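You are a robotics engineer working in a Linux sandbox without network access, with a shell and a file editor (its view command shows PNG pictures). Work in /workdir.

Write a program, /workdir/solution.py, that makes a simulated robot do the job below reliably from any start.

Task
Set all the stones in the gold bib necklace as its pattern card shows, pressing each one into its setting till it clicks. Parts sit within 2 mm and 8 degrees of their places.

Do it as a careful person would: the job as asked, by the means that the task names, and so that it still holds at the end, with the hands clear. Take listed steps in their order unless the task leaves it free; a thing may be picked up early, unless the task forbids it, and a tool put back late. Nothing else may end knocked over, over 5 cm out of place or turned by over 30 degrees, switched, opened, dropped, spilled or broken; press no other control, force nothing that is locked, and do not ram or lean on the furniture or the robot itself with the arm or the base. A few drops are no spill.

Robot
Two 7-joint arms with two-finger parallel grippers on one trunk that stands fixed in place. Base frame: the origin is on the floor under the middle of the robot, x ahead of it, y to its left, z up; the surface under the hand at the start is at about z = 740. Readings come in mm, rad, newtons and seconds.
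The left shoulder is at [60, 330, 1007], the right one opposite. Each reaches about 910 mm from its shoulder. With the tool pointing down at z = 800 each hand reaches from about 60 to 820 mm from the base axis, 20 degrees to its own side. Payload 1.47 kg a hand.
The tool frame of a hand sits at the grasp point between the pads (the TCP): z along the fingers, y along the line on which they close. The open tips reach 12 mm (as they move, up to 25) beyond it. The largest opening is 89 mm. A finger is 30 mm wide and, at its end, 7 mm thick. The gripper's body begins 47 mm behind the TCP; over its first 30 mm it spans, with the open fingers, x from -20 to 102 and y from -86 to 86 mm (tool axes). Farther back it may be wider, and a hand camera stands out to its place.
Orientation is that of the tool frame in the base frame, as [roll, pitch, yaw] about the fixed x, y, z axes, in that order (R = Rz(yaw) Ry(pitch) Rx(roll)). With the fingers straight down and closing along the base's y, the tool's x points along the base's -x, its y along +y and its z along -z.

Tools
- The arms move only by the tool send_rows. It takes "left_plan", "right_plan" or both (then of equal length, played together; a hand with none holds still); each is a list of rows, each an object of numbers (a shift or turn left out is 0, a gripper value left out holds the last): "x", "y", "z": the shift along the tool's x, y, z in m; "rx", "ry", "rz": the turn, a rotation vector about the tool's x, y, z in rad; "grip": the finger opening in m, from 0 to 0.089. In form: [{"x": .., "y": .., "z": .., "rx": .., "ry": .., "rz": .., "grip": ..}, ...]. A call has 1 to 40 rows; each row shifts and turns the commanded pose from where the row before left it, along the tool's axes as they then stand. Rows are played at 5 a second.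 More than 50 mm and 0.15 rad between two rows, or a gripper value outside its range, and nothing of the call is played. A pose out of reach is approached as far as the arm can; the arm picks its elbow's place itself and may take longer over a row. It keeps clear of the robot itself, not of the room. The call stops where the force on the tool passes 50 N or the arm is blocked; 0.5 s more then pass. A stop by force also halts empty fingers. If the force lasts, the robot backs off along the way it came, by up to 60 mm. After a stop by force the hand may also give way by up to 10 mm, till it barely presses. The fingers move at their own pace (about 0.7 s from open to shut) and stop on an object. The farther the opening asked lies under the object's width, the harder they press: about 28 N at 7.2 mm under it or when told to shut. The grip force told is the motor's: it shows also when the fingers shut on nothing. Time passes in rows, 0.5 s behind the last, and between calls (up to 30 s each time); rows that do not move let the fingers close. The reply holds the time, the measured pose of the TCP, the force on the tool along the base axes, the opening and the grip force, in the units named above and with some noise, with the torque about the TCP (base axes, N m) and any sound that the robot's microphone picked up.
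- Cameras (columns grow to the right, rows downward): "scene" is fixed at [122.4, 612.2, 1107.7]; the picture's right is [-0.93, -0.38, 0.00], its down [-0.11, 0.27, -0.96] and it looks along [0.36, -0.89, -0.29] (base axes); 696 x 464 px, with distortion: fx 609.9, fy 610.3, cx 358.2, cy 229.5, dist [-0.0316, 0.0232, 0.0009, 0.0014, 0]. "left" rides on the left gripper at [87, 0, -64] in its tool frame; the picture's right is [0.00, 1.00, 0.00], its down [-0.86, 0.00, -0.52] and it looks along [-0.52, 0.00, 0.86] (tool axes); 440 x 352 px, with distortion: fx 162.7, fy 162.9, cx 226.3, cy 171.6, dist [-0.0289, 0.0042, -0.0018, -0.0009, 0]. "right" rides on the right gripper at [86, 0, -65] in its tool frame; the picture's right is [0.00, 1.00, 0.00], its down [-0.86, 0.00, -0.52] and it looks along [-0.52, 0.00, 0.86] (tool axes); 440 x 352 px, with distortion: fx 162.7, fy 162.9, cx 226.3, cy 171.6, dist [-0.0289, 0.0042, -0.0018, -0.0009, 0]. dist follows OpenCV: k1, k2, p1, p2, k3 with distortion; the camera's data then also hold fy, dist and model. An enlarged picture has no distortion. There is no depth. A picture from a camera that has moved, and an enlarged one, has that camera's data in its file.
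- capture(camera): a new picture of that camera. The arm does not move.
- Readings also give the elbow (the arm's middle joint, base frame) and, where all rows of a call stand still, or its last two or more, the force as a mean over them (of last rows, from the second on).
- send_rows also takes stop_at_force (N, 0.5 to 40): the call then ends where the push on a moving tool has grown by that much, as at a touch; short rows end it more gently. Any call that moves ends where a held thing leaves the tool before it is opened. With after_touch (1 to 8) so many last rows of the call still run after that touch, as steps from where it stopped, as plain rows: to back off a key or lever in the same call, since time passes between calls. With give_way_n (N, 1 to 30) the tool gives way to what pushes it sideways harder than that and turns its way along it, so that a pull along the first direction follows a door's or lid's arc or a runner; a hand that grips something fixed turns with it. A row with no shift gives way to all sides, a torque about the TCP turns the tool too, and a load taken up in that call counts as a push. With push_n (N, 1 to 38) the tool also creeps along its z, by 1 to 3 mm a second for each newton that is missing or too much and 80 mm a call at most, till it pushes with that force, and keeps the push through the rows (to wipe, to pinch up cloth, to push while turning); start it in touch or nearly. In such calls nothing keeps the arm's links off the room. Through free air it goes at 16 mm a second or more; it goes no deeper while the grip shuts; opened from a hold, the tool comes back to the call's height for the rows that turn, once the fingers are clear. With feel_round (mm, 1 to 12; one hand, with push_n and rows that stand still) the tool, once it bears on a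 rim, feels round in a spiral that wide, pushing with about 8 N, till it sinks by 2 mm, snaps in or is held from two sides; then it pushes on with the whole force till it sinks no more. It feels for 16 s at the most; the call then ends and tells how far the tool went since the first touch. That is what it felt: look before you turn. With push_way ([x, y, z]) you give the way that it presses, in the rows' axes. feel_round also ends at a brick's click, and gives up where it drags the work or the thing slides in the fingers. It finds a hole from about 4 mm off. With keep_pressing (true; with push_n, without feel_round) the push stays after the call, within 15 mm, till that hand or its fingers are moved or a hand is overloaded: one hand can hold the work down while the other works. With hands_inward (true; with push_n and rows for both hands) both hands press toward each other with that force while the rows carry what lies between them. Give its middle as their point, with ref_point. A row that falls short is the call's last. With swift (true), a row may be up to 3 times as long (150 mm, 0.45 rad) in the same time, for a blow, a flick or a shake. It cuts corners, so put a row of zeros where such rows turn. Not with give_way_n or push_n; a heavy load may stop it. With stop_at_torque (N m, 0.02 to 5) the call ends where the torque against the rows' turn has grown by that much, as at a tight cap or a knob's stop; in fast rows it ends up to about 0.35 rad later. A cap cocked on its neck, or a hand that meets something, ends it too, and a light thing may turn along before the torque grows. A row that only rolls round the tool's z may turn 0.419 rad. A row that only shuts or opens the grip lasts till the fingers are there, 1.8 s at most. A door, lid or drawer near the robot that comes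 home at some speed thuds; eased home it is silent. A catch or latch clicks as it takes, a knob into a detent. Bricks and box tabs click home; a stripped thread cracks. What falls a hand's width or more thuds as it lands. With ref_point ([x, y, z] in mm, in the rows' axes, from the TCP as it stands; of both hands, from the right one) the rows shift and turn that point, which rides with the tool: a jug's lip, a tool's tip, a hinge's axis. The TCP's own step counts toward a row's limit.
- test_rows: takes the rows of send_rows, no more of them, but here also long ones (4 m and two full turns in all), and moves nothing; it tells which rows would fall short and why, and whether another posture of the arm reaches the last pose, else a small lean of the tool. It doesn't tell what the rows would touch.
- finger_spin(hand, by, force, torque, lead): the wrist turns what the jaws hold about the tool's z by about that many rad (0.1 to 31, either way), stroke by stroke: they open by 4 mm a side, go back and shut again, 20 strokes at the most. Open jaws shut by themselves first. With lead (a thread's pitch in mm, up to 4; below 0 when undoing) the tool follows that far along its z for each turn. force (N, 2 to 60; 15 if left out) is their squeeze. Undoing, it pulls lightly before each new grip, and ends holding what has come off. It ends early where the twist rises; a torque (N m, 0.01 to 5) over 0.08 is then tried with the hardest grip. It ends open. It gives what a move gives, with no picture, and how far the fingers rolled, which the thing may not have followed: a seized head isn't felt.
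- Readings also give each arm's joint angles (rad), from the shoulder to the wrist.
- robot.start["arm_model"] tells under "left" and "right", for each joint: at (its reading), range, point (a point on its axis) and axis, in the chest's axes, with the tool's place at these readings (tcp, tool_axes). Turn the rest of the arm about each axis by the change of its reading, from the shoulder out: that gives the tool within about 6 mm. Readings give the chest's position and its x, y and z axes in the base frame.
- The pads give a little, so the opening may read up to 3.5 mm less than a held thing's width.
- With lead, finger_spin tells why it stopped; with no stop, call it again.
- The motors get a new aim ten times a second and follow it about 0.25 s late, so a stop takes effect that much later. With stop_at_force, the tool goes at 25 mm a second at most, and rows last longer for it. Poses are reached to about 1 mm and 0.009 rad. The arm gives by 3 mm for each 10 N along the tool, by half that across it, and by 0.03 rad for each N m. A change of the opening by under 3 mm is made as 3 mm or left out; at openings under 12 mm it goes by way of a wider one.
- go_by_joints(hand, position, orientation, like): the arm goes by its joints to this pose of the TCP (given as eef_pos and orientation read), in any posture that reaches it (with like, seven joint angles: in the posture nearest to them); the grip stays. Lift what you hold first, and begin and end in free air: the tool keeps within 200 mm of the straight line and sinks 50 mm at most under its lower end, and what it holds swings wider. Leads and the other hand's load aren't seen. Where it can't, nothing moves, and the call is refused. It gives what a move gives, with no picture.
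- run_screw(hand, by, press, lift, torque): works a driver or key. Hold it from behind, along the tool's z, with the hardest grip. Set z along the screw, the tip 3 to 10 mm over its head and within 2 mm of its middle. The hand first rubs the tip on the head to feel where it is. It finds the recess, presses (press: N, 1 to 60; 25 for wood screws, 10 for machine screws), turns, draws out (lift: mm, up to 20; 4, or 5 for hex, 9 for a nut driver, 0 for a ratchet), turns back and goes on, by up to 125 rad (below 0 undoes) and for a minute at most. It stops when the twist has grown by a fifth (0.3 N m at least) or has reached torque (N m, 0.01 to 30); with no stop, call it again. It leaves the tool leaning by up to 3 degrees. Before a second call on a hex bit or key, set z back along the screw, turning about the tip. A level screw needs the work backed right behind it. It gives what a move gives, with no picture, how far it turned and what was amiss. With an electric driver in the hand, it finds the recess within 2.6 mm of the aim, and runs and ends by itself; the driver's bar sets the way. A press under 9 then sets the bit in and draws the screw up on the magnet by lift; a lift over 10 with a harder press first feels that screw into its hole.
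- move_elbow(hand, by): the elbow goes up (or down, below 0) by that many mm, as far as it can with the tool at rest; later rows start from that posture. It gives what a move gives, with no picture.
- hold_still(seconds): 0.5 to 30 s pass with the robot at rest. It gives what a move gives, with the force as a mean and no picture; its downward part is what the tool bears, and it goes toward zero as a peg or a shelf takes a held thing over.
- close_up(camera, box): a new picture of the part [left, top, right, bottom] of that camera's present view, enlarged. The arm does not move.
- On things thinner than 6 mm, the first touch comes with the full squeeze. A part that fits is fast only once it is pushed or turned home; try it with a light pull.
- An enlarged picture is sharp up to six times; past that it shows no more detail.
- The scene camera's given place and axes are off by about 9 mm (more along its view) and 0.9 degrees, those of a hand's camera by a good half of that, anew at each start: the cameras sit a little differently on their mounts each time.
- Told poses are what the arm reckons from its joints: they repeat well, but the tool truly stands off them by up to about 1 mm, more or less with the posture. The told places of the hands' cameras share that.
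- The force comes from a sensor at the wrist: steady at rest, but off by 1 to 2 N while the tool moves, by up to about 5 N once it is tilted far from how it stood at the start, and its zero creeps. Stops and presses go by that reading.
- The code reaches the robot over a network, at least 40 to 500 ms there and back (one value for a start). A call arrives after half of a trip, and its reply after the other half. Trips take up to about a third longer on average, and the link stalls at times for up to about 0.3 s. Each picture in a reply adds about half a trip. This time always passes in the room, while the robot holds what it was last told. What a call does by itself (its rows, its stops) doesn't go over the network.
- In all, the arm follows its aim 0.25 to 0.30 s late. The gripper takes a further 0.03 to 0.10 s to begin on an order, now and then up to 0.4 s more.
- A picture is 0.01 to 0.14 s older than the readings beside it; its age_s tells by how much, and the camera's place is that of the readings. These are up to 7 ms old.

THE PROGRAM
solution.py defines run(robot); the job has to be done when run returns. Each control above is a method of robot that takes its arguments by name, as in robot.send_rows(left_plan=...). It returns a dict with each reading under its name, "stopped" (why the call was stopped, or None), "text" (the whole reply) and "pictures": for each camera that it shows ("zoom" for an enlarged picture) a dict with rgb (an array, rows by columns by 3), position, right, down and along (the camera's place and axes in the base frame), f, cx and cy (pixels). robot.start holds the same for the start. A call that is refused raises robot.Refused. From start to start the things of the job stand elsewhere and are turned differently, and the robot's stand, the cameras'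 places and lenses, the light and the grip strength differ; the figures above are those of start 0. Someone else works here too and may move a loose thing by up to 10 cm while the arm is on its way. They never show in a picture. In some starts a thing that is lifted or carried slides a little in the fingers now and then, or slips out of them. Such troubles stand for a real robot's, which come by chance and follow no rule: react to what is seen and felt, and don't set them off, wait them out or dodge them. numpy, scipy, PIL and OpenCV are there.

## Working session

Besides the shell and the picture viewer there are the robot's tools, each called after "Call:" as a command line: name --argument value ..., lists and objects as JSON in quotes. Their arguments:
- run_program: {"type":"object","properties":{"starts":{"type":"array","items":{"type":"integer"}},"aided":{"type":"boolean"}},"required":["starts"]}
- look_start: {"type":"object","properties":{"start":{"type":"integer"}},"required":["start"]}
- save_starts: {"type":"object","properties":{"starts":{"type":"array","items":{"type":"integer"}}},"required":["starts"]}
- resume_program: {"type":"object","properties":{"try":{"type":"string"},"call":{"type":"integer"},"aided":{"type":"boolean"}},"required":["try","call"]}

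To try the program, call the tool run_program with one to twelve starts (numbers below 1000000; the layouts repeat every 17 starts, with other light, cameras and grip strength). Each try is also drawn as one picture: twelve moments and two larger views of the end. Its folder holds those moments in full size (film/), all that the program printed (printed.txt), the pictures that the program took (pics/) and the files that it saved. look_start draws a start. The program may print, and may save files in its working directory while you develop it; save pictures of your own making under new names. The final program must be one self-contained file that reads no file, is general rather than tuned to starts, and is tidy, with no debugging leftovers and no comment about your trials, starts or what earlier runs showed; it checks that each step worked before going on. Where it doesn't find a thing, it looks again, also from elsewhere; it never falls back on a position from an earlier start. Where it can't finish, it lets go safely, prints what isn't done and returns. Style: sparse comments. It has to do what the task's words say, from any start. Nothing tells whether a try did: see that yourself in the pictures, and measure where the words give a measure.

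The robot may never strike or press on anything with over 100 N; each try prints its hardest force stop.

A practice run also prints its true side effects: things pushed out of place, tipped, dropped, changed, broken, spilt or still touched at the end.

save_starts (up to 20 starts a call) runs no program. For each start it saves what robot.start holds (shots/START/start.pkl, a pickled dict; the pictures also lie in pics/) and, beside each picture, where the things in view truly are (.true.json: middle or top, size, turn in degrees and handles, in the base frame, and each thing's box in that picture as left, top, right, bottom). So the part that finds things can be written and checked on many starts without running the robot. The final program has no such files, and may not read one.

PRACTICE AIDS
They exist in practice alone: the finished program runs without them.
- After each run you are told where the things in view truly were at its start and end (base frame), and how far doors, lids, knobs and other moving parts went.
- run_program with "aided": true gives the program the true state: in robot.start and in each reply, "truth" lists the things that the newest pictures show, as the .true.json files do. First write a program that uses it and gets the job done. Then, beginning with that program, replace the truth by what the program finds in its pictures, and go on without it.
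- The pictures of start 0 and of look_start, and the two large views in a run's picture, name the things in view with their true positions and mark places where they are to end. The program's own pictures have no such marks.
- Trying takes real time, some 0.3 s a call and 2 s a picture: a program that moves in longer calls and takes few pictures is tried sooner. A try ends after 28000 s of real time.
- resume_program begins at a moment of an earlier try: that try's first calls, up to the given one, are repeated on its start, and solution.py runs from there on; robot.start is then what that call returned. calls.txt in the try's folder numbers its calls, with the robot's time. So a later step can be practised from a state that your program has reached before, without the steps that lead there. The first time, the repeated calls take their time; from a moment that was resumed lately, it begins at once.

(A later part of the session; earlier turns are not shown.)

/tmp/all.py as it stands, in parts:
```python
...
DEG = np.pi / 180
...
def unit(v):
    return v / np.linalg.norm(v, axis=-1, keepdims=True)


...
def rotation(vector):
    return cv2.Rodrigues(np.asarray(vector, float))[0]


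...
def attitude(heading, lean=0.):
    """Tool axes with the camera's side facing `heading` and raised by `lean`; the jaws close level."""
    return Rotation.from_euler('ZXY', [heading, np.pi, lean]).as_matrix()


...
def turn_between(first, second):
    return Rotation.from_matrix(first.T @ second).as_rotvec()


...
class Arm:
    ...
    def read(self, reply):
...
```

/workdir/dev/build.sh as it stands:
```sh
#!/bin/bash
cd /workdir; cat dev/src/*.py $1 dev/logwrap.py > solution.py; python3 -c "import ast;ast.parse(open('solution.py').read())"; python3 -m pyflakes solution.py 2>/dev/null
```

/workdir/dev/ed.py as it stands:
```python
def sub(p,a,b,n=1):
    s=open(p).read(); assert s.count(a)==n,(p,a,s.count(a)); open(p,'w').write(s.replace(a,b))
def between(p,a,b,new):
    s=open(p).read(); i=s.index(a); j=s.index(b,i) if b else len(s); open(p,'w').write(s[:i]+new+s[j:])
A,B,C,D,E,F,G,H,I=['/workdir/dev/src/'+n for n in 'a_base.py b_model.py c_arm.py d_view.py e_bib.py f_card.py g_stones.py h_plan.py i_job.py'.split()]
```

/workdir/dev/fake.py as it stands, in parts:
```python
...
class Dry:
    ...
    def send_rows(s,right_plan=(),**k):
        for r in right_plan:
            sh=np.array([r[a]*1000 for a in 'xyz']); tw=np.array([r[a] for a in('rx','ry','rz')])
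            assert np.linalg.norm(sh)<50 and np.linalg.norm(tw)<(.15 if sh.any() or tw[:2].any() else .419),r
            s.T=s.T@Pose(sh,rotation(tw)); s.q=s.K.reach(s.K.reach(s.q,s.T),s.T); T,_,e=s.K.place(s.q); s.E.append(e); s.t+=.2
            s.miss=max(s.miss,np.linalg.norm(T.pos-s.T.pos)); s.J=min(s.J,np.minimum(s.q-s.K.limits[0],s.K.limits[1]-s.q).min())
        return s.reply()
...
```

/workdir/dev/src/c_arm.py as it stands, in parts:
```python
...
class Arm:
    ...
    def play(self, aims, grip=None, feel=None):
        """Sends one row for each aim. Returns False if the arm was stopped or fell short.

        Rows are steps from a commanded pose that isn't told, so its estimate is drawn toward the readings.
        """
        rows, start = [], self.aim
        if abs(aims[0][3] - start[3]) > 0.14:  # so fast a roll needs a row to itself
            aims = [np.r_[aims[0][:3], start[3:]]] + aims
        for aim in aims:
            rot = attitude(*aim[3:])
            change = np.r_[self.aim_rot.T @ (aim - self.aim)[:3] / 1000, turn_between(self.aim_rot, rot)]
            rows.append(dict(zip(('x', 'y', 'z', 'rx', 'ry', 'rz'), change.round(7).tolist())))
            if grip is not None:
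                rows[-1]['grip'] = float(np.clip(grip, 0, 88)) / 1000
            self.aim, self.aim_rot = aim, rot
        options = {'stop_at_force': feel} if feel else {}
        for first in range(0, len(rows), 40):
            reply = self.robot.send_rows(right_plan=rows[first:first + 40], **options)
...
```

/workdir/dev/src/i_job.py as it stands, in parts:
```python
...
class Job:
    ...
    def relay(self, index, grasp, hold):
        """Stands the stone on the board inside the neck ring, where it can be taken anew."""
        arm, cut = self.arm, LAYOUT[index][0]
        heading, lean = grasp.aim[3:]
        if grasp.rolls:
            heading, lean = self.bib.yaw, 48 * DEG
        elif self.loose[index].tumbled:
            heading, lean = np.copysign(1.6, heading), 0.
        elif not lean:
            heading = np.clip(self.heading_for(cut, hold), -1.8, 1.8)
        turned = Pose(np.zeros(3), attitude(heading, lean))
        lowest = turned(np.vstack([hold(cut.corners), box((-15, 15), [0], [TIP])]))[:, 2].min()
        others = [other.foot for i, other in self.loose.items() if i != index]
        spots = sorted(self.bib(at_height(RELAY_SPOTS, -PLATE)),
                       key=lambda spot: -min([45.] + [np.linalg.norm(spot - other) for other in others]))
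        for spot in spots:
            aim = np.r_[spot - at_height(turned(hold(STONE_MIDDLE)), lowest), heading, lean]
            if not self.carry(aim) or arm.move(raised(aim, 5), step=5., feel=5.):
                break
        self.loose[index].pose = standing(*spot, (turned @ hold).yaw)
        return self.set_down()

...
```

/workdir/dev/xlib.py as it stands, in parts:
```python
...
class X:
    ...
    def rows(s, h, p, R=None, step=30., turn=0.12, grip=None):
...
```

```bash
cd /workdir; python3 - <<'E'
exec(open('dev/ed.py').read())
sub(I,"heading, lean = self.bib.yaw, 48 * DEG","heading, lean = 60 * DEG, 48 * DEG")
sub(C,"""        rows, start = [], self.aim
""","""        rows, start = [], self.aim
        while np.linalg.norm(askew := turn_between(self.aim_rot, attitude(*start[3:]))) > 0.05:
            rows.append(dict(zip(('rx', 'ry', 'rz'), (0.04 * unit(askew)).tolist())))
            self.aim_rot = self.aim_rot @ rotation(0.04 * unit(askew))
""")
sub('dev/fake.py',"r[a]*1000 for a in 'xyz'","r.get(a,0)*1000 for a in 'xyz'")
E
(T=1 python3 dev/fake.py 0 1 2 3 4 5 6 7 8 & T=1 python3 dev/fake.py 9 10 11 12 13 14 15 16; wait); python3 --version
```

```text
9 [ 670 -225] wall-limit -412 elbow -326.0 -338.0 -132.0 z 1131.0 swings 15 miss 0.0 J 0.06 cpu 4
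10 [ 670 -175] wall-limit -362 elbow -332.0 -336.0 -128.0 z 1117.0 swings 22 miss 0.0 J 0.04 cpu 4
11 [ 670 -175] wall-limit -362 elbow -333.0 -335.0 -128.0 z 1112.0 swings 14 miss 0.0 J 0.08 cpu 4
12 [ 720 -175] wall-limit -362 elbow -318.0 -323.0 -122.0 z 1070.0 swings 11 miss 0.0 J -0.41 cpu 4
13 [ 670 -225] wall-limit -412 elbow -334.0 -378.0 -177.0 z 1150.0 swings 8 miss 0.0 J 0.23 cpu 3
14 [ 670 -275] wall-limit -462 elbow -327.0 -369.0 -174.0 z 1179.0 swings 12 miss 0.0 J 0.07 cpu 4
15 [ 520 -175] wall-limit -362 elbow -318.0 -346.0 -205.0 z 1206.0 swings 32 miss 0.0 J 0.11 cpu 5
16 [ 770 -225] wall-limit -412 elbow -325.0 -301.0 -136.0 z 1031.0 swings 5 miss 0.0 J 0.11 cpu 3
0 [ 520 -175] wall-limit -362 elbow -324.0 -339.0 -183.0 z 1203.0 swings 24 miss 0.0 J 0.22 cpu 4
1 [ 720 -175] wall-limit -362 elbow -324.0 -324.0 -124.0 z 1096.0 swings 11 miss 0.0 J 0.16 cpu 4
2 [ 720 -175] wall-limit -362 elbow -334.0 -328.0 -134.0 z 1071.0 swings 4 miss 0.0 J 0.11 cpu 3
3 [ 620 -275] wall-limit -462 elbow -334.0 -377.0 -186.0 z 1207.0 swings 10 miss 0.0 J 0.12 cpu 3
4 [ 720 -175] wall-limit -362 elbow -320.0 -332.0 -137.0 z 1058.0 swings 18 miss 0.0 J 0.14 cpu 5
5 [ 720 -175] wall-limit -362 elbow -318.0 -332.0 -122.0 z 1085.0 swings 15 miss 0.0 J 0.18 cpu 4
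6 [ 720 -275] wall-limit -462 elbow -328.0 -382.0 -161.0 z 1127.0 swings 15 miss 0.0 J 0.26 cpu 4
7 [ 720 -275] wall-limit -462 elbow -334.0 -372.0 -128.0 z 1099.0 swings 10 miss 0.0 J 0.08 cpu 3
8 [ 620 -175] wall-limit -362 elbow -321.0 -343.0 -168.0 z 1157.0 swings 16 miss 0.0 J 0.13 cpu 3
Python 3.13.15
```

```bash
cd /workdir; dev/build.sh; wc -l solution.py
```

```text
1340 solution.py
```

Call:
run_program --starts '[100,101,102,103,104,105,106,107,108,109,110,111]'

```text
start 100: the program ran to its end; ended at 730 s after 455 calls; force stops 0; side effects: none; picture: runs/012_start100/film.png
truly, at the start (base frame, mm): teardrop stone middle [351.0, -348.0, 750.0], turned -96.0 degrees; square stone middle [439.0, -5.0, 750.0], turned -91.0 degrees; hexagon stone middle [296.0, -392.0, 750.0], turned -96.0 degrees; oval stone middle [340.0, 48.0, 750.0], turned -91.0 degrees; oval stone middle [396.0, -402.0, 750.0], turned -96.0 degrees; round stone middle [389.0, -4.0, 750.0], turned -91.0 degrees; round stone middle [451.0, -358.0, 750.0], turned -96.0 degrees; round stone middle [301.0, -342.0, 750.0], turned -96.0 degrees; round stone middle [490.0, 44.0, 750.0], turned -91.0 degrees; square stone middle [440.0, 45.0, 750.0], turned -91.0 degrees; square stone middle [346.0, -397.0, 750.0], turned -96.0 degrees; round stone middle [401.0, -353.0, 750.0], turned -96.0 degrees; round stone middle [339.0, -2.0, 750.0], turned -91.0 degrees; yarn peg middle [450.0, 135.0, 801.0], turned -90.0 degrees; yarn peg middle [498.0, 135.0, 801.0], turned -90.0 degrees; yarn peg middle [402.0, 135.0, 801.0], turned -90.0 degrees
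truly, at the end (base frame, mm): teardrop stone middle [367.0, -169.0, 769.0], turned -92.0 degrees; square stone middle [406.0, -171.0, 769.0], turned -92.0 degrees; hexagon stone middle [440.0, -172.0, 769.0], turned -92.0 degrees; oval stone middle [411.0, -209.0, 769.0], turned -92.0 degrees; oval stone middle [414.0, -133.0, 769.0], turned -93.0 degrees; round stone middle [446.0, -204.0, 769.0], turned -92.0 degrees; round stone middle [448.0, -140.0, 769.0], turned -92.0 degrees; round stone middle [433.0, -100.0, 769.0], turned -92.0 degrees; round stone middle [428.0, -243.0, 769.0], turned -92.0 degrees; square stone middle [463.0, -232.0, 769.0], turned -93.0 degrees; square stone middle [467.0, -114.0, 769.0], turned -91.0 degrees; round stone middle [490.0, -250.0, 769.0], turned -92.0 degrees; round stone middle [495.0, -97.0, 769.0], turned -91.0 degrees; bib necklace middle [468.0, -173.0, 763.0], turned -92.0 degrees; stone tray middle [415.0, 21.0, 744.0], turned -92.0 degrees; stone tray middle [374.0, -375.0, 744.0], turned -96.0 degrees
All stones are set.
calls 456 clock 729.9 elbow y -338.0 -198.0 cpu 35

start 101: the program ran to its end; ended at 798 s after 500 calls; force stops 0; side effects: none; picture: runs/012_start101/film.png
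truly, at the start (base frame, mm): teardrop stone middle [587.0, -432.0, 750.0], turned -90.0 degrees; square stone middle [711.0, -44.0, 750.0], turned -92.0 degrees; hexagon stone middle [536.0, -482.0, 750.0], turned -90.0 degrees; oval stone middle [613.0, 10.0, 750.0], turned -92.0 degrees; oval stone middle [636.0, -482.0, 750.0], turned -90.0 degrees; round stone middle [661.0, -42.0, 750.0], turned -92.0 degrees; round stone middle [687.0, -432.0, 750.0], turned -90.0 degrees; round stone middle [537.0, -432.0, 750.0], turned -90.0 degrees; round stone middle [763.0, 5.0, 750.0], turned -92.0 degrees; square stone middle [713.0, 6.0, 750.0], turned -92.0 degrees; square stone middle [586.0, -482.0, 750.0], turned -90.0 degrees; round stone middle [637.0, -432.0, 750.0], turned -90.0 degrees; round stone middle [611.0, -40.0, 750.0], turned -92.0 degrees; winding handle middle [604.0, 85.0, 778.0], turned -90.0 degrees; yarn peg middle [652.0, 85.0, 801.0], turned -90.0 degrees; top knob middle [565.0, 270.0, 750.0], turned -90.0 degrees
truly, at the end (base frame, mm): teardrop stone middle [616.0, -229.0, 769.0], turned -88.0 degrees; square stone middle [655.0, -228.0, 769.0], turned -88.0 degrees; hexagon stone middle [689.0, -227.0, 769.0], turned -88.0 degrees; oval stone middle [662.0, -265.0, 769.0], turned -89.0 degrees; oval stone middle [660.0, -190.0, 769.0], turned -88.0 degrees; round stone middle [694.0, -194.0, 769.0], turned -88.0 degrees; round stone middle [696.0, -258.0, 769.0], turned -89.0 degrees; round stone middle [677.0, -155.0, 769.0], turned -88.0 degrees; round stone middle [681.0, -298.0, 769.0], turned -88.0 degrees; square stone middle [715.0, -285.0, 769.0], turned -90.0 degrees; square stone middle [712.0, -167.0, 769.0], turned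 -89.0 degrees; round stone middle [739.0, -148.0, 769.0], turned -87.0 degrees; round stone middle [744.0, -301.0, 769.0], turned -89.0 degrees; bib necklace middle [717.0, -226.0, 763.0], turned -88.0 degrees; stone tray middle [689.0, -17.0, 744.0], turned -92.0 degrees; stone tray middle [613.0, -458.0, 744.0], turned -90.0 degrees
All stones are set.
calls 501 clock 798.0 elbow y -407.0 -159.0 cpu 36

start 102: the program ran to its end; ended at 839 s after 478 calls; force stops 0; side effects: none; picture: runs/012_start102/film.png
truly, at the start (base frame, mm): teardrop stone middle [418.0, -363.0, 750.0], turned -98.0 degrees; square stone middle [405.0, -5.0, 750.0], turned -88.0 degrees; hexagon stone middle [361.0, -405.0, 750.0], turned -98.0 degrees; oval stone middle [303.0, 41.0, 750.0], turned -88.0 degrees; oval stone middle [460.0, -420.0, 750.0], turned -98.0 degrees; round stone middle [355.0, -7.0, 750.0], turned -88.0 degrees; round stone middle [517.0, -378.0, 750.0], turned -98.0 degrees; round stone middle [368.0, -356.0, 750.0], turned -98.0 degrees; round stone middle [453.0, 47.0, 750.0], turned -88.0 degrees; square stone middle [403.0, 45.0, 750.0], turned -88.0 degrees; square stone middle [411.0, -413.0, 750.0], turned -98.0 degrees; round stone middle [467.0, -370.0, 750.0], turned -98.0 degrees; round stone middle [305.0, -9.0, 750.0], turned -88.0 degrees; yarn peg middle [402.0, 135.0, 801.0], turned -90.0 degrees; yarn peg middle [450.0, 135.0, 801.0], turned -90.0 degrees; yarn peg middle [498.0, 135.0, 801.0], turned -90.0 degrees
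truly, at the end (base frame, mm): teardrop stone middle [366.0, -167.0, 769.0], turned -95.0 degrees; square stone middle [404.0, -169.0, 769.0], turned -94.0 degrees; hexagon stone middle [438.0, -172.0, 769.0], turned -94.0 degrees; oval stone middle [408.0, -208.0, 769.0], turned -95.0 degrees; oval stone middle [413.0, -132.0, 769.0], turned -94.0 degrees; round stone middle [443.0, -204.0, 769.0], turned -95.0 degrees; round stone middle [447.0, -140.0, 769.0], turned -90.0 degrees; round stone middle [434.0, -100.0, 769.0], turned -94.0 degrees; round stone middle [424.0, -242.0, 769.0], turned -94.0 degrees; square stone middle [468.0, -115.0, 769.0], turned -93.0 degrees; square stone middle [459.0, -232.0, 769.0], turned -94.0 degrees; round stone middle [496.0, -99.0, 769.0], turned -93.0 degrees; round stone middle [485.0, -252.0, 769.0], turned -94.0 degrees; bib necklace middle [467.0, -174.0, 763.0], turned -94.0 degrees; stone tray middle [380.0, 21.0, 744.0], turned -88.0 degrees; stone tray middle [440.0, -392.0, 744.0], turned -98.0 degrees
All stones are set.
calls 479 clock 838.5 elbow y -338.1 -170.1 cpu 37

start 103: the program ran to its end; ended at 1254 s after 722 calls; force stops 0; side effects: none; picture: runs/012_start103/film.png
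truly, at the start (base frame, mm): teardrop stone middle [561.0, -339.0, 750.0], turned -92.0 degrees; square stone middle [659.0, -16.0, 750.0], turned -90.0 degrees; hexagon stone middle [510.0, -387.0, 750.0], turned -92.0 degrees; oval stone middle [559.0, 34.0, 750.0], turned -90.0 degrees; oval stone middle [610.0, -390.0, 750.0], turned -92.0 degrees; round stone middle [609.0, -16.0, 750.0], turned -90.0 degrees; round stone middle [661.0, -342.0, 750.0], turned -92.0 degrees; round stone middle [511.0, -337.0, 750.0], turned -92.0 degrees; round stone middle [709.0, 34.0, 750.0], turned -90.0 degrees; square stone middle [659.0, 34.0, 750.0], turned -90.0 degrees; square stone middle [560.0, -389.0, 750.0], turned -92.0 degrees; round stone middle [611.0, -340.0, 750.0], turned -92.0 degrees; round stone middle [559.0, -16.0, 750.0], turned -90.0 degrees; winding handle middle [554.0, 135.0, 778.0], turned -90.0 degrees; yarn peg middle [602.0, 135.0, 801.0], turned -90.0 degrees; yarn peg middle [650.0, 135.0, 801.0], turned -90.0 degrees
truly, at the end (base frame, mm): teardrop stone middle [566.0, -171.0, 769.0], turned -92.0 degrees; square stone middle [605.0, -171.0, 769.0], turned -91.0 degrees; hexagon stone middle [639.0, -172.0, 769.0], turned 149.0 degrees; oval stone middle [613.0, -134.0, 769.0], turned -92.0 degrees; oval stone middle [611.0, -209.0, 769.0], turned -91.0 degrees; round stone middle [647.0, -140.0, 769.0], turned -91.0 degrees; round stone middle [645.0, -204.0, 769.0], turned -92.0 degrees; round stone middle [632.0, -100.0, 769.0], turned -92.0 degrees; round stone middle [628.0, -243.0, 769.0], turned -91.0 degrees; square stone middle [666.0, -114.0, 769.0], turned -91.0 degrees; square stone middle [663.0, -232.0, 769.0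], turned -91.0 degrees; round stone middle [694.0, -97.0, 769.0], turned -91.0 degrees; round stone middle [690.0, -250.0, 769.0], turned -91.0 degrees; bib necklace middle [668.0, -173.0, 763.0], turned -91.0 degrees; stone tray middle [635.0, 9.0, 744.0], turned -90.0 degrees; stone tray middle [587.0, -364.0, 744.0], turned -92.0 degrees
All stones are set.
calls 723 clock 1254.1 elbow y -354.0 -128.0 cpu 63

start 104: the program ran to its end; ended at 662 s after 469 calls; force stops 0; side effects: none; picture: runs/012_start104/film.png
truly, at the start (base frame, mm): teardrop stone middle [614.0, -344.0, 750.0], turned -87.0 degrees; square stone middle [633.0, -15.0, 750.0], turned -90.0 degrees; hexagon stone middle [566.0, -396.0, 750.0], turned -87.0 degrees; oval stone middle [534.0, 36.0, 750.0], turned -90.0 degrees; oval stone middle [666.0, -392.0, 750.0], turned -87.0 degrees; round stone middle [583.0, -14.0, 750.0], turned -90.0 degrees; round stone middle [714.0, -339.0, 750.0], turned -87.0 degrees; round stone middle [564.0, -346.0, 750.0], turned -87.0 degrees; round stone middle [684.0, 35.0, 750.0], turned -90.0 degrees; square stone middle [634.0, 35.0, 750.0], turned -90.0 degrees; square stone middle [616.0, -394.0, 750.0], turned -87.0 degrees; round stone middle [664.0, -342.0, 750.0], turned -87.0 degrees; round stone middle [533.0, -14.0, 750.0], turned -90.0 degrees; winding handle middle [554.0, 135.0, 778.0], turned -90.0 degrees; yarn peg middle [602.0, 135.0, 801.0], turned -90.0 degrees; yarn peg middle [650.0, 135.0, 801.0], turned -90.0 degrees
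truly, at the end (base frame, mm): teardrop stone middle [566.0, -169.0, 769.0], turned -93.0 degrees; square stone middle [605.0, -171.0, 769.0], turned -93.0 degrees; hexagon stone middle [639.0, -172.0, 769.0], turned -93.0 degrees; oval stone middle [613.0, -133.0, 769.0], turned -93.0 degrees; oval stone middle [609.0, -209.0, 769.0], turned -93.0 degrees; round stone middle [647.0, -141.0, 769.0], turned -93.0 degrees; round stone middle [644.0, -205.0, 769.0], turned -94.0 degrees; round stone middle [633.0, -101.0, 769.0], turned -92.0 degrees; round stone middle [626.0, -243.0, 769.0], turned -93.0 degrees; square stone middle [667.0, -115.0, 769.0], turned -93.0 degrees; square stone middle [661.0, -233.0, 769.0], turned -94.0 degrees; round stone middle [695.0, -99.0, 769.0], turned -91.0 degrees; round stone middle [687.0, -252.0, 769.0], turned -93.0 degrees; bib necklace middle [667.0, -174.0, 763.0], turned -93.0 degrees; stone tray middle [610.0, 12.0, 744.0], turned -90.0 degrees; stone tray middle [642.0, -368.0, 744.0], turned -87.0 degrees
All stones are set.
calls 470 clock 662.2 elbow y -356.9 -143.9 cpu 35

start 105: the program ran to its end; ended at 729 s after 469 calls; force stops 0; side effects: none; picture: runs/012_start105/film.png
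truly, at the start (base frame, mm): teardrop stone middle [511.0, -434.0, 750.0], turned -92.0 degrees; square stone middle [524.0, -100.0, 750.0], turned -84.0 degrees; hexagon stone middle [460.0, -482.0, 750.0], turned -92.0 degrees; oval stone middle [420.0, -60.0, 750.0], turned -84.0 degrees; oval stone middle [559.0, -486.0, 750.0], turned -92.0 degrees; round stone middle [474.0, -105.0, 750.0], turned -84.0 degrees; round stone middle [611.0, -438.0, 750.0], turned -92.0 degrees; round stone middle [462.0, -432.0, 750.0], turned -92.0 degrees; round stone middle [569.0, -45.0, 750.0], turned -84.0 degrees; square stone middle [519.0, -50.0, 750.0], turned -84.0 degrees; square stone middle [510.0, -484.0, 750.0], turned -92.0 degrees; round stone middle [561.0, -436.0, 750.0], turned -92.0 degrees; round stone middle [425.0, -110.0, 750.0], turned -84.0 degrees; yarn peg middle [502.0, 35.0, 801.0], turned -90.0 degrees; winding handle middle [454.0, 35.0, 778.0], turned -90.0 degrees; yarn peg middle [550.0, 35.0, 801.0], turned -90.0 degrees
truly, at the end (base frame, mm): teardrop stone middle [467.0, -271.0, 769.0], turned -91.0 degrees; square stone middle [506.0, -272.0, 769.0], turned -92.0 degrees; hexagon stone middle [540.0, -273.0, 769.0], turned -92.0 degrees; oval stone middle [512.0, -310.0, 769.0], turned -91.0 degrees; oval stone middle [514.0, -234.0, 769.0], turned -92.0 degrees; round stone middle [546.0, -305.0, 769.0], turned -91.0 degrees; round stone middle [548.0, -241.0, 769.0], turned -91.0 degrees; round stone middle [529.0, -344.0, 769.0], turned -91.0 degrees; round stone middle [533.0, -201.0, 769.0], turned -91.0 degrees; square stone middle [567.0, -214.0, 769.0], turned -91.0 degrees; square stone middle [564.0, -332.0, 769.0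], turned -92.0 degrees; round stone middle [595.0, -198.0, 769.0], turned -91.0 degrees; round stone middle [591.0, -351.0, 769.0], turned -92.0 degrees; bib necklace middle [569.0, -273.0, 763.0], turned -92.0 degrees; stone tray middle [497.0, -77.0, 744.0], turned -84.0 degrees; stone tray middle [536.0, -460.0, 744.0], turned -92.0 degrees
All stones are set.
calls 470 clock 729.0 elbow y -361.9 -201.2 cpu 37

start 106: the program ran to its end; ended at 816 s after 479 calls; force stops 0; side effects: none; picture: runs/012_start106/film.png
truly, at the start (base frame, mm): teardrop stone middle [588.0, -335.0, 750.0], turned -90.0 degrees; square stone middle [641.0, -8.0, 750.0], turned -84.0 degrees; hexagon stone middle [538.0, -384.0, 750.0], turned -90.0 degrees; oval stone middle [537.0, 31.0, 750.0], turned -84.0 degrees; oval stone middle [638.0, -385.0, 750.0], turned -90.0 degrees; round stone middle [591.0, -13.0, 750.0], turned -84.0 degrees; round stone middle [688.0, -335.0, 750.0], turned -90.0 degrees; round stone middle [538.0, -334.0, 750.0], turned -90.0 degrees; round stone middle [686.0, 46.0, 750.0], turned -84.0 degrees; square stone middle [636.0, 41.0, 750.0], turned -84.0 degrees; square stone middle [588.0, -385.0, 750.0], turned -90.0 degrees; round stone middle [638.0, -335.0, 750.0], turned -90.0 degrees; round stone middle [542.0, -18.0, 750.0], turned -84.0 degrees; stone tray middle [613.0, -360.0, 744.0], turned -90.0 degrees; winding handle middle [554.0, 135.0, 778.0], turned -90.0 degrees; yarn peg middle [602.0, 135.0, 801.0], turned -90.0 degrees
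truly, at the end (base frame, mm): teardrop stone middle [567.0, -175.0, 769.0], turned -90.0 degrees; square stone middle [606.0, -175.0, 769.0], turned -90.0 degrees; hexagon stone middle [640.0, -175.0, 769.0], turned -90.0 degrees; oval stone middle [612.0, -213.0, 769.0], turned -90.0 degrees; oval stone middle [612.0, -138.0, 769.0], turned -89.0 degrees; round stone middle [646.0, -207.0, 769.0], turned -90.0 degrees; round stone middle [646.0, -143.0, 769.0], turned -91.0 degrees; round stone middle [630.0, -104.0, 769.0], turned -91.0 degrees; round stone middle [630.0, -247.0, 769.0], turned -90.0 degrees; square stone middle [665.0, -116.0, 769.0], turned -91.0 degrees; square stone middle [665.0, -234.0, 769.0], turned -90.0 degrees; round stone middle [692.0, -252.0, 769.0], turned -90.0 degrees; round stone middle [692.0, -99.0, 769.0], turned -89.0 degrees; bib necklace middle [668.0, -175.0, 763.0], turned -90.0 degrees; stone tray middle [615.0, 15.0, 744.0], turned -84.0 degrees; stone tray middle [615.0, -359.0, 744.0], turned -90.0 degrees
All stones are set.
calls 480 clock 816.2 elbow y -334.0 -159.9 cpu 37

start 107: the program ran to its end; ended at 679 s after 474 calls; force stops 0; side effects: none; picture: runs/012_start107/film.png
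truly, at the start (base frame, mm): teardrop stone middle [624.0, -348.0, 750.0], turned -93.0 degrees; square stone middle [611.0, 1.0, 750.0], turned -94.0 degrees; hexagon stone middle [572.0, -396.0, 750.0], turned -93.0 degrees; oval stone middle [515.0, 58.0, 750.0], turned -94.0 degrees; oval stone middle [672.0, -401.0, 750.0], turned -93.0 degrees; round stone middle [561.0, 4.0, 750.0], turned -94.0 degrees; round stone middle [724.0, -354.0, 750.0], turned -93.0 degrees; round stone middle [574.0, -346.0, 750.0], turned -93.0 degrees; round stone middle [665.0, 47.0, 750.0], turned -94.0 degrees; square stone middle [615.0, 50.0, 750.0], turned -94.0 degrees; square stone middle [622.0, -398.0, 750.0], turned -93.0 degrees; round stone middle [674.0, -351.0, 750.0], turned -93.0 degrees; round stone middle [511.0, 8.0, 750.0], turned -94.0 degrees; winding handle middle [554.0, 135.0, 778.0], turned -90.0 degrees; yarn peg middle [602.0, 135.0, 801.0], turned -90.0 degrees; yarn peg middle [650.0, 135.0, 801.0], turned -90.0 degrees
truly, at the end (base frame, mm): teardrop stone middle [566.0, -176.0, 769.0], turned -90.0 degrees; square stone middle [605.0, -176.0, 769.0], turned -90.0 degrees; hexagon stone middle [639.0, -175.0, 769.0], turned -90.0 degrees; oval stone middle [611.0, -213.0, 769.0], turned -90.0 degrees; oval stone middle [611.0, -138.0, 769.0], turned -90.0 degrees; round stone middle [645.0, -143.0, 769.0], turned -90.0 degrees; round stone middle [645.0, -207.0, 769.0], turned -91.0 degrees; round stone middle [629.0, -104.0, 769.0], turned -89.0 degrees; round stone middle [629.0, -247.0, 769.0], turned -91.0 degrees; square stone middle [663.0, -116.0, 769.0], turned -90.0 degrees; square stone middle [664.0, -234.0, 769.0], turned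 -90.0 degrees; round stone middle [691.0, -99.0, 769.0], turned -88.0 degrees; round stone middle [691.0, -252.0, 769.0], turned -90.0 degrees; bib necklace middle [667.0, -175.0, 763.0], turned -90.0 degrees; stone tray middle [589.0, 29.0, 744.0], turned -94.0 degrees; stone tray middle [650.0, -375.0, 744.0], turned -93.0 degrees
All stones are set.
calls 475 clock 678.7 elbow y -332.1 -156.2 cpu 38

start 108: the program ran to its end; ended at 732 s after 474 calls; force stops 0; side effects: none; picture: runs/012_start108/film.png
truly, at the start (base frame, mm): teardrop stone middle [619.0, -453.0, 750.0], turned -97.0 degrees; square stone middle [596.0, -100.0, 750.0], turned -88.0 degrees; hexagon stone middle [563.0, -497.0, 750.0], turned -97.0 degrees; oval stone middle [494.0, -54.0, 750.0], turned -88.0 degrees; oval stone middle [663.0, -508.0, 750.0], turned -97.0 degrees; round stone middle [546.0, -102.0, 750.0], turned -88.0 degrees; round stone middle [718.0, -464.0, 750.0], turned -97.0 degrees; round stone middle [569.0, -447.0, 750.0], turned -97.0 degrees; round stone middle [644.0, -48.0, 750.0], turned -88.0 degrees; square stone middle [594.0, -50.0, 750.0], turned -88.0 degrees; square stone middle [613.0, -502.0, 750.0], turned -97.0 degrees; round stone middle [668.0, -458.0, 750.0], turned -97.0 degrees; round stone middle [496.0, -104.0, 750.0], turned -88.0 degrees; yarn peg middle [602.0, 35.0, 801.0], turned -90.0 degrees; winding handle middle [554.0, 35.0, 778.0], turned -90.0 degrees; yarn peg middle [650.0, 35.0, 801.0], turned -90.0 degrees
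truly, at the end (base frame, mm): teardrop stone middle [564.0, -276.0, 769.0], turned -90.0 degrees; square stone middle [603.0, -275.0, 769.0], turned -89.0 degrees; hexagon stone middle [637.0, -275.0, 769.0], turned -89.0 degrees; oval stone middle [610.0, -313.0, 769.0], turned 91.0 degrees; oval stone middle [609.0, -237.0, 769.0], turned -89.0 degrees; round stone middle [644.0, -306.0, 769.0], turned -91.0 degrees; round stone middle [643.0, -242.0, 769.0], turned -89.0 degrees; round stone middle [627.0, -203.0, 769.0], turned -88.0 degrees; round stone middle [629.0, -346.0, 769.0], turned -89.0 degrees; square stone middle [661.0, -215.0, 769.0], turned -86.0 degrees; square stone middle [663.0, -333.0, 769.0], turned -89.0 degrees; round stone middle [689.0, -197.0, 769.0], turned -90.0 degrees; round stone middle [691.0, -350.0, 769.0], turned -92.0 degrees; bib necklace middle [666.0, -274.0, 763.0], turned -89.0 degrees; stone tray middle [572.0, -75.0, 744.0], turned -88.0 degrees; stone tray middle [641.0, -481.0, 744.0], turned -97.0 degrees
All stones are set.
calls 475 clock 732.2 elbow y -383.1 -165.9 cpu 44

start 109: the program ran to its end; ended at 664 s after 460 calls; force stops 0; side effects: none; picture: runs/012_start109/film.png
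truly, at the start (base frame, mm): teardrop stone middle [571.0, -442.0, 750.0], turned -88.0 degrees; square stone middle [627.0, -106.0, 750.0], turned -92.0 degrees; hexagon stone middle [523.0, -494.0, 750.0], turned -88.0 degrees; oval stone middle [529.0, -52.0, 750.0], turned -92.0 degrees; oval stone middle [623.0, -491.0, 750.0], turned -88.0 degrees; round stone middle [577.0, -104.0, 750.0], turned -92.0 degrees; round stone middle [671.0, -439.0, 750.0], turned -88.0 degrees; round stone middle [521.0, -444.0, 750.0], turned -88.0 degrees; round stone middle [679.0, -58.0, 750.0], turned -92.0 degrees; square stone middle [629.0, -56.0, 750.0], turned -92.0 degrees; square stone middle [573.0, -492.0, 750.0], turned -88.0 degrees; round stone middle [621.0, -441.0, 750.0], turned -88.0 degrees; round stone middle [527.0, -102.0, 750.0], turned -92.0 degrees; winding handle middle [554.0, 35.0, 778.0], turned -90.0 degrees; yarn peg middle [602.0, 35.0, 801.0], turned -90.0 degrees; yarn peg middle [650.0, 35.0, 801.0], turned -90.0 degrees
truly, at the end (base frame, mm): teardrop stone middle [567.0, -270.0, 769.0], turned -92.0 degrees; square stone middle [606.0, -271.0, 769.0], turned -92.0 degrees; hexagon stone middle [640.0, -272.0, 769.0], turned -91.0 degrees; oval stone middle [614.0, -234.0, 769.0], turned 89.0 degrees; oval stone middle [612.0, -309.0, 769.0], turned -92.0 degrees; round stone middle [646.0, -305.0, 769.0], turned -93.0 degrees; round stone middle [648.0, -241.0, 769.0], turned -90.0 degrees; round stone middle [629.0, -344.0, 769.0], turned -92.0 degrees; round stone middle [633.0, -201.0, 769.0], turned -92.0 degrees; square stone middle [664.0, -332.0, 769.0], turned -93.0 degrees; square stone middle [667.0, -214.0, 769.0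], turned -92.0 degrees; round stone middle [695.0, -197.0, 769.0], turned -91.0 degrees; round stone middle [691.0, -351.0, 769.0], turned -92.0 degrees; bib necklace middle [669.0, -273.0, 763.0], turned -92.0 degrees; stone tray middle [603.0, -81.0, 744.0], turned -92.0 degrees; stone tray middle [598.0, -467.0, 744.0], turned -88.0 degrees
All stones are set.
calls 461 clock 663.6 elbow y -373.1 -160.1 cpu 38

start 110: the program ran to its end; ended at 960 s after 615 calls; force stops 0; side effects: none; picture: runs/012_start110/film.png
truly, at the start (base frame, mm): teardrop stone middle [489.0, -344.0, 750.0], turned -101.0 degrees; square stone middle [539.0, -11.0, 750.0], turned -89.0 degrees; hexagon stone middle [431.0, -384.0, 750.0], turned -101.0 degrees; oval stone middle [439.0, 38.0, 750.0], turned -89.0 degrees; oval stone middle [529.0, -403.0, 750.0], turned -101.0 degrees; round stone middle [489.0, -12.0, 750.0], turned -89.0 degrees; round stone middle [587.0, -363.0, 750.0], turned -101.0 degrees; round stone middle [440.0, -335.0, 750.0], turned -101.0 degrees; round stone middle [589.0, 39.0, 750.0], turned -89.0 degrees; square stone middle [539.0, 39.0, 750.0], turned -89.0 degrees; square stone middle [480.0, -393.0, 750.0], turned -101.0 degrees; round stone middle [538.0, -354.0, 750.0], turned -101.0 degrees; round stone middle [439.0, -12.0, 750.0], turned -89.0 degrees; yarn peg middle [502.0, 135.0, 801.0], turned -90.0 degrees; yarn peg middle [550.0, 135.0, 801.0], turned -90.0 degrees; yarn peg middle [598.0, 135.0, 801.0], turned -90.0 degrees
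truly, at the end (base frame, mm): teardrop stone middle [463.0, -170.0, 769.0], turned -92.0 degrees; square stone middle [502.0, -172.0, 769.0], turned -92.0 degrees; hexagon stone middle [536.0, -173.0, 769.0], turned -92.0 degrees; oval stone middle [510.0, -134.0, 769.0], turned 88.0 degrees; oval stone middle [507.0, -210.0, 769.0], turned -93.0 degrees; round stone middle [541.0, -206.0, 769.0], turned -93.0 degrees; round stone middle [544.0, -142.0, 769.0], turned -93.0 degrees; round stone middle [529.0, -102.0, 769.0], turned -91.0 degrees; round stone middle [523.0, -244.0, 769.0], turned -92.0 degrees; square stone middle [563.0, -116.0, 769.0], turned -92.0 degrees; square stone middle [558.0, -233.0, 769.0], turned -93.0 degrees; round stone middle [592.0, -99.0, 769.0], turned -92.0 degrees; round stone middle [585.0, -252.0, 769.0], turned 44.0 degrees; bib necklace middle [564.0, -175.0, 763.0], turned -92.0 degrees; stone tray middle [515.0, 14.0, 744.0], turned -89.0 degrees; stone tray middle [509.0, -373.0, 744.0], turned -101.0 degrees
All stones are set.
calls 616 clock 959.6 elbow y -335.8 -142.9 cpu 66

start 111: the program ran to its end; ended at 881 s after 478 calls; force stops 0; side effects: none; picture: runs/012_start111/film.png
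truly, at the start (base frame, mm): teardrop stone middle [548.0, -406.0, 750.0], turned -87.0 degrees; square stone middle [587.0, -65.0, 750.0], turned -91.0 degrees; hexagon stone middle [501.0, -459.0, 750.0], turned -87.0 degrees; oval stone middle [488.0, -13.0, 750.0], turned -91.0 degrees; oval stone middle [601.0, -453.0, 750.0], turned -87.0 degrees; round stone middle [537.0, -64.0, 750.0], turned -91.0 degrees; round stone middle [648.0, -400.0, 750.0], turned -87.0 degrees; round stone middle [498.0, -409.0, 750.0], turned -87.0 degrees; round stone middle [638.0, -15.0, 750.0], turned -91.0 degrees; square stone middle [588.0, -15.0, 750.0], turned -91.0 degrees; square stone middle [551.0, -456.0, 750.0], turned -87.0 degrees; round stone middle [598.0, -403.0, 750.0], turned -87.0 degrees; round stone middle [487.0, -63.0, 750.0], turned -91.0 degrees; yarn peg middle [552.0, 85.0, 801.0], turned -90.0 degrees; winding handle middle [504.0, 85.0, 778.0], turned -90.0 degrees; yarn peg middle [600.0, 85.0, 801.0], turned -90.0 degrees
truly, at the end (base frame, mm): teardrop stone middle [515.0, -230.0, 769.0], turned -88.0 degrees; square stone middle [554.0, -228.0, 769.0], turned -88.0 degrees; hexagon stone middle [588.0, -227.0, 769.0], turned -87.0 degrees; oval stone middle [562.0, -266.0, 769.0], turned 92.0 degrees; oval stone middle [559.0, -190.0, 769.0], turned -87.0 degrees; round stone middle [593.0, -194.0, 769.0], turned -87.0 degrees; round stone middle [596.0, -258.0, 769.0], turned -87.0 degrees; round stone middle [576.0, -156.0, 769.0], turned -87.0 degrees; round stone middle [582.0, -298.0, 769.0], turned -88.0 degrees; square stone middle [611.0, -167.0, 769.0], turned -87.0 degrees; square stone middle [616.0, -285.0, 769.0],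 turned -87.0 degrees; round stone middle [638.0, -148.0, 769.0], turned -88.0 degrees; round stone middle [644.0, -301.0, 769.0], turned -89.0 degrees; bib necklace middle [617.0, -225.0, 763.0], turned -88.0 degrees; stone tray middle [564.0, -39.0, 744.0], turned -91.0 degrees; stone tray middle [577.0, -430.0, 744.0], turned -87.0 degrees
All stones are set.
calls 479 clock 880.3 elbow y -346.0 -140.9 cpu 40
```

```bash
cd /workdir; ls runs/012_start103; grep -c "" runs/012_*/notes.txt; grep -h "STOP\|HEARD" runs/012_*/notes.txt | sed 's/^\[[^]]*\] //' | cut -c1-110 | sort | uniq -c | sort -rn | head -20; grep "STOP\|thud" runs/012_*/notes.txt | cut -c1-220
```

```text
calls.txt
film
film.png
log.pkl
notes.pkl
notes.txt
pics
printed.txt
solution.py
runs/012_start100/notes.txt:257
runs/012_start101/notes.txt:292
runs/012_start102/notes.txt:271
runs/012_start103/notes.txt:418
runs/012_start104/notes.txt:273
runs/012_start105/notes.txt:272
runs/012_start106/notes.txt:277
runs/012_start107/notes.txt:277
runs/012_start108/notes.txt:273
runs/012_start109/notes.txt:264
runs/012_start110/notes.txt:359
runs/012_start111/notes.txt:278
    156 HEARD snap
      1 STOP send_rows stopped in row 13 (right hand): the held thing left the tool; the commanded pose is now the mea
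runs/012_start103/notes.txt:[42 81s] STOP send_rows stopped in row 13 (right hand): the held thing left the tool; the commanded pose is now the measured one
```

View /workdir/runs/012_start103/film.png

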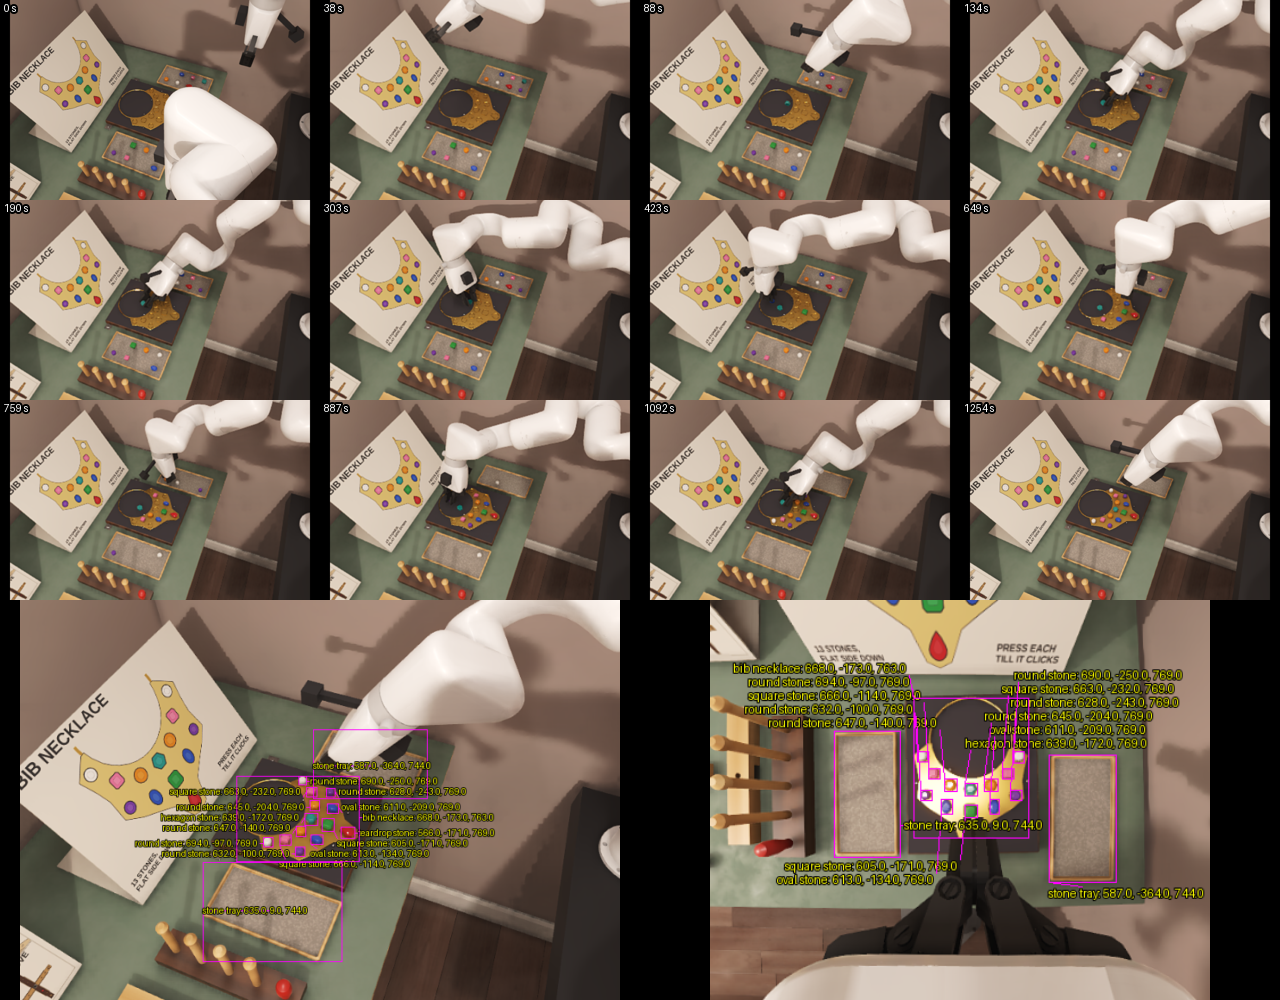

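```bash
cd /workdir; grep -v "  load\|swivel" runs/012_start103/notes.txt | cut -c1-210 | head -120
```

```text
[3 8s] bib 0.92925745 [ 721.  -180.4  763. ]
[18 31s] calibrated [ 718.83 -174.69  763.  ] 0.005 [-2.27  3.55  0.91  0.01 -0.01 -0.  ] 296 [ 0.93 -0.09 -0.07] [ 86.25   0.04 -64.67]
[20 38s] card [1.   0.96 0.86] [[0.4, 0.99, 1.0], [0.43, 1.0, 0.55], [0.37, 0.53, 1.0], [0.36, 0.52, 1.0], [1.0, 0.32, 0.34], [1.0, 0.64, 0.83], [1.0, 0.62, 0.81], [1.0, 0.72, 0.29], [1.0, 0.7, 0.28], [0.76, 0.
[28 44s] close oval 0.440 [557.59  32.37 744.  ] [-0.19 -0.19  0.  ] 0.000
[29 44s] close small round 0.420 [ 510.76 -339.21  744.  ] [ 0.   -0.18  0.  ] 0.000
[30 44s] close small round 0.418 [707.42  32.28 744.  ] [ 0.04 -0.14  0.  ] 0.000
[31 44s] close big round 0.442 [ 660.78 -343.03  744.  ] [-0.06 -0.3   0.  ] 0.000
[32 44s] close big round 0.409 [607.61 -17.44 744.  ] [-0.07 -0.27  0.  ] 0.000
[33 44s] close small round 0.516 [558.31 -18.94 743.81] [ 1.9  -4.48 -0.19] 177.221
[33 44s] survey 4 {12: ([558.0, -19.0, 744.0], 0.52), 0: ([509.0, -389.0, 744.0], 0.48), 1: ([658.0, -17.0, 744.0], 0.46), 6: ([559.0, -391.0, 744.0], 0.49), 2: ([558.0, 32.0, 744.0], 0.44), 11: ([611.0, -342.0
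[36 70s] close hexagon 0.620 [ 509.04 -388.67  744.  ] [-0.36  0.49 -0.  ] 0.000
[36 70s] inspect 0 0.620 0.135
[39 76s] floor -1.923
[41 78s] picked [ 88.68 -20.  ] [ 0.43 -0.37 -0.62] 0.147 [ 9.33 -0.4  27.78] False False
[42 81s] STOP send_rows stopped in row 13 (right hand): the held thing left the tool; the commanded pose is now the measured one
[42 81s] set down [ 688.6 -174.9  812.7] False
[51 88s] close hexagon 0.627 [ 676.71 -188.18  759.92] [ 0.84 -1.5  -0.08] 91.028
[51 88s] survey 5 {0: ([677.0, -188.0, 760.0], 0.63)}
[53 98s] close hexagon 0.688 [ 676.34 -184.62  760.  ] [-0.37  3.56 -0.  ] 89.882
[53 98s] inspect 0 0.688 0.276
[55 105s] close hexagon 0.781 [ 677.45 -187.76  759.9 ] [ 1.11 -3.14 -0.1 ] 89.406
[55 105s] inspect 0 0.781 0.135
[57 111s] close hexagon 0.697 [ 676.39 -184.68  759.97] [-1.06  3.08 -0.03] 89.712
[57 111s] inspect 0 0.697 0.271
[60 121s] floor 0.832
[62 124s] picked [101.14 -25.  ] [-0.85 -0.18  1.43] 0.000 [ 1.85  0.9  23.66] False True
[67 136s] set down [ 678.6 -192.5  787.4] True
[71 142s] close hexagon 0.773 [ 688.48 -177.93  759.98] [-0.35 -3.1  -0.02] 179.779
[71 142s] inspect 0 0.773 0.108
[73 146s] close hexagon 0.698 [ 688.36 -177.9   759.79] [-0.13  0.03 -0.21] 177.824
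[73 146s] inspect 0 0.698 0.027
[76 152s] floor -1.638
[78 154s] picked [ 80.14 -30.  ] [ 0.39  0.31 -0.14] 0.131 [ 4.34 -0.36 19.03] False True
[81 163s] set down [ 678.1 -193.5  787.6] True
[85 169s] close hexagon 0.664 [ 683.13 -174.07  759.97] [-5.7   0.76 -0.03] 90.966
[85 169s] inspect 0 0.664 0.315
[87 173s] close hexagon 0.664 [ 683.52 -173.57  759.98] [ 0.39  0.5  -0.02] 90.170
[87 173s] inspect 0 0.664 0.087
[90 179s] floor -1.602
[92 182s] picked [ 60.42 -20.  ] [ 0.07 -0.03 -0.7 ] 0.000 [ 0.9  -0.09 20.56] False True
[95 190s] set down [ 680.1 -190.7  787.8] True
[99 196s] close hexagon 0.777 [ 677.44 -188.75  759.94] [-11.4  -13.91  -0.06] 179.355
[99 196s] inspect 0 0.777 0.218
[101 201s] close hexagon 0.656 [ 676.55 -188.23  759.79] [-0.89  0.52 -0.21] 177.851
[101 201s] inspect 0 0.656 0.136
[104 206s] floor 0.058
[106 209s] picked [-58.57 -30.  ] [-0.15 -0.32  1.56] 0.117 [ 5.32 -0.25 20.42] False True
[110 220s] set down [ 676.3 -194.7  787.6] True
[114 226s] close hexagon 0.664 [ 682.36 -174.07  759.96] [-6.47  0.76 -0.04] 90.428
[114 226s] inspect 0 0.664 0.058
[116 228s] close hexagon 0.659 [ 682.41 -173.95  759.94] [ 0.06  0.12 -0.06] 90.543
[116 228s] inspect 0 0.659 0.082
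[119 234s] floor -1.559
[121 237s] picked [ 59.37 -20.  ] [-0.34 -0.14 -0.36] 0.001 [ 1.38  0.23 20.72] False True
[124 245s] set down [ 679.8 -190.7  787.5] True
[128 251s] close hexagon 0.118 [ 668.34 -176.42  760.  ] [-20.49  -1.58  -0.  ] 0.000
[128 251s] inspect 0 0.118 0.606
[137 259s] survey 5 {0: ([672.0, -197.0, 760.0], 0.46)}
[139 267s] close hexagon 0.773 [ 671.51 -196.71  759.97] [-0.61  0.62 -0.03] 179.686
[139 267s] inspect 0 0.773 0.049
[143 274s] close hexagon 0.622 [ 671.27 -196.51  759.83] [-0.23  0.2  -0.17] 178.218
[143 274s] inspect 0 0.622 0.261
[145 278s] floor 4.324
[146 279s] picked [-87.32 -30.  ] [ 0.17 -0.23  5.52] 7.735 [ 7.15  0.15 23.95] False True
[154 287s] survey 5 {0: ([672.0, -197.0, 760.0], 0.46)}
[156 294s] close hexagon 0.785 [ 671.78 -196.7   759.97] [-0.33  0.69 -0.03] 179.607
[156 294s] inspect 0 0.785 0.117
[158 299s] close hexagon 0.687 [ 671.55 -196.57  759.84] [-0.23  0.13 -0.16] 178.350
[158 299s] inspect 0 0.687 0.098
[161 304s] floor 3.165
[163 307s] picked [-27.61 -25.  ] [-0.09  0.2   4.96] 0.131 [ 7.32  0.24 22.69] False True
[167 318s] set down [ 675.6 -198.1  787.7] True
[171 324s] close hexagon 0.776 [ 694.48 -166.59  759.98] [ 5.65  8.24 -0.02] 179.758
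[171 324s] inspect 0 0.776 0.077
[173 328s] close hexagon 0.736 [ 693.74 -166.25  759.83] [-0.73  0.34 -0.17] 178.245
[173 328s] inspect 0 0.736 0.024
[176 334s] floor -1.325
[178 337s] picked [-51.24 -25.  ] [0.38 0.24 0.78] 0.144 [ 5.25  0.46 19.  ] False True
[181 347s] set down [ 677.3 -194.3  787.5] True
[185 354s] close big square 0.579 [657.86 -16.8  744.  ] [ 0.2   0.66 -0.  ] 0.000
[185 354s] inspect 1 0.579 0.053
[188 362s] floor -3.600
[190 364s] picked [0.07 0.  ] [ 0.44 -0.2  -0.6 ] 0.000 [-0.41 -0.3  27.4 ] True False
[192 367s] in hand 0.538 [0.21 0.52 0.  ] -0.039 0.576 0.479 0.188
[192 367s] setting 1 0.608 [-2.06 -1.2  -0.  ]
[195 372s] landed [ 0.22 -0.06  0.7 ]
[197 375s] landed [ 0.32  0.74 -0.4 ]
[200 377s] close big square 0.572 [ 601.7  -175.75  764.8 ] [ 0.92  0.69 -0.  ] 0.000
[200 377s] inspect 1 0.572 0.290
[206 388s] HEARD snap
[206 388s] pressed 1 True
[210 392s] track [1.03 0.82 0.  ] -0.020 330
[214 400s] close oval 0.429 [558.62  34.57 744.  ] [ 1.03  2.2  -0.  ] 0.000
[214 400s] inspect 2 0.429 0.208
[217 407s] floor -2.230
[219 410s] picked [-89.98 -15.  ] [ 0.78 -0.52 -1.03] 0.500 [ 7.93  0.8  27.18] False False
[222 417s] set down [ 740.  -177.   788.2] True
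[226 423s] close oval 0.478 [ 739.54 -179.08  760.  ] [-0.25 -1.97 -0.  ] 0.000
[226 423s] inspect 2 0.478 0.035
[229 428s] picked [-0.27  0.  ] [-0.14 -0.22 -0.1 ] -0.000 [ 0.08 -0.26 27.9 ] True False
[231 430s] in hand 0.363 [-0.59  0.42  0.  ] -0.227 0.433 1.215 0.837
[231 430s] setting 2 0.491 [ 0.58 -0.75 -0.  ]
[234 435s] landed [ 0.3  -0.12 -0.4 ]
[237 437s] close oval 0.518 [ 610.29 -138.09  764.8 ] [ 1. -0. -0.] 0.000
[237 437s] inspect 2 0.518 0.153
[245 452s] HEARD snap
[245 452s] pressed 2 True
[249 456s] track [1.16 0.56 0.  ] 0.015 330
[251 461s] close oval 0.457 [ 609.02 -391.24  744.  ] [-0.62  0.48 -0.  ] 0.000
[251 461s] inspect 3 0.457 0.048
[254 468s] floor -1.823
[256 470s] picked [ 88.16 -20.  ] [ 0.24 -0.09 -0.82] 0.500 [ 9.01 -0.2  27.69] False False
[262 484s] set down [ 740.4 -174.7  789.3] True
[271 497s] close oval 0.471 [ 739.73 -175.58  760.  ] [-1.82  0.11 -0.  ] 0.000
[271 497s] inspect 3 0.471 0.091
[274 502s] picked [13.72  0.  ] [-0.03 -0.12  0.3 ] 0.000 [-0.  -0.1 28.3] True False
[276 505s] in hand 0.346 [-0.17  0.47 -0.  ] -0.799 0.428 1.231 0.791
[276 505s] setting 3 0.480 [ 0.06 -0.22 -0.  ]
[279 510s] landed [ 0.21  0.67 -0.5 ]
[282 512s] close oval 0.503 [ 610.78 -213.07  764.8 ] [ 0.86  0.57 -0.  ] 0.000
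```

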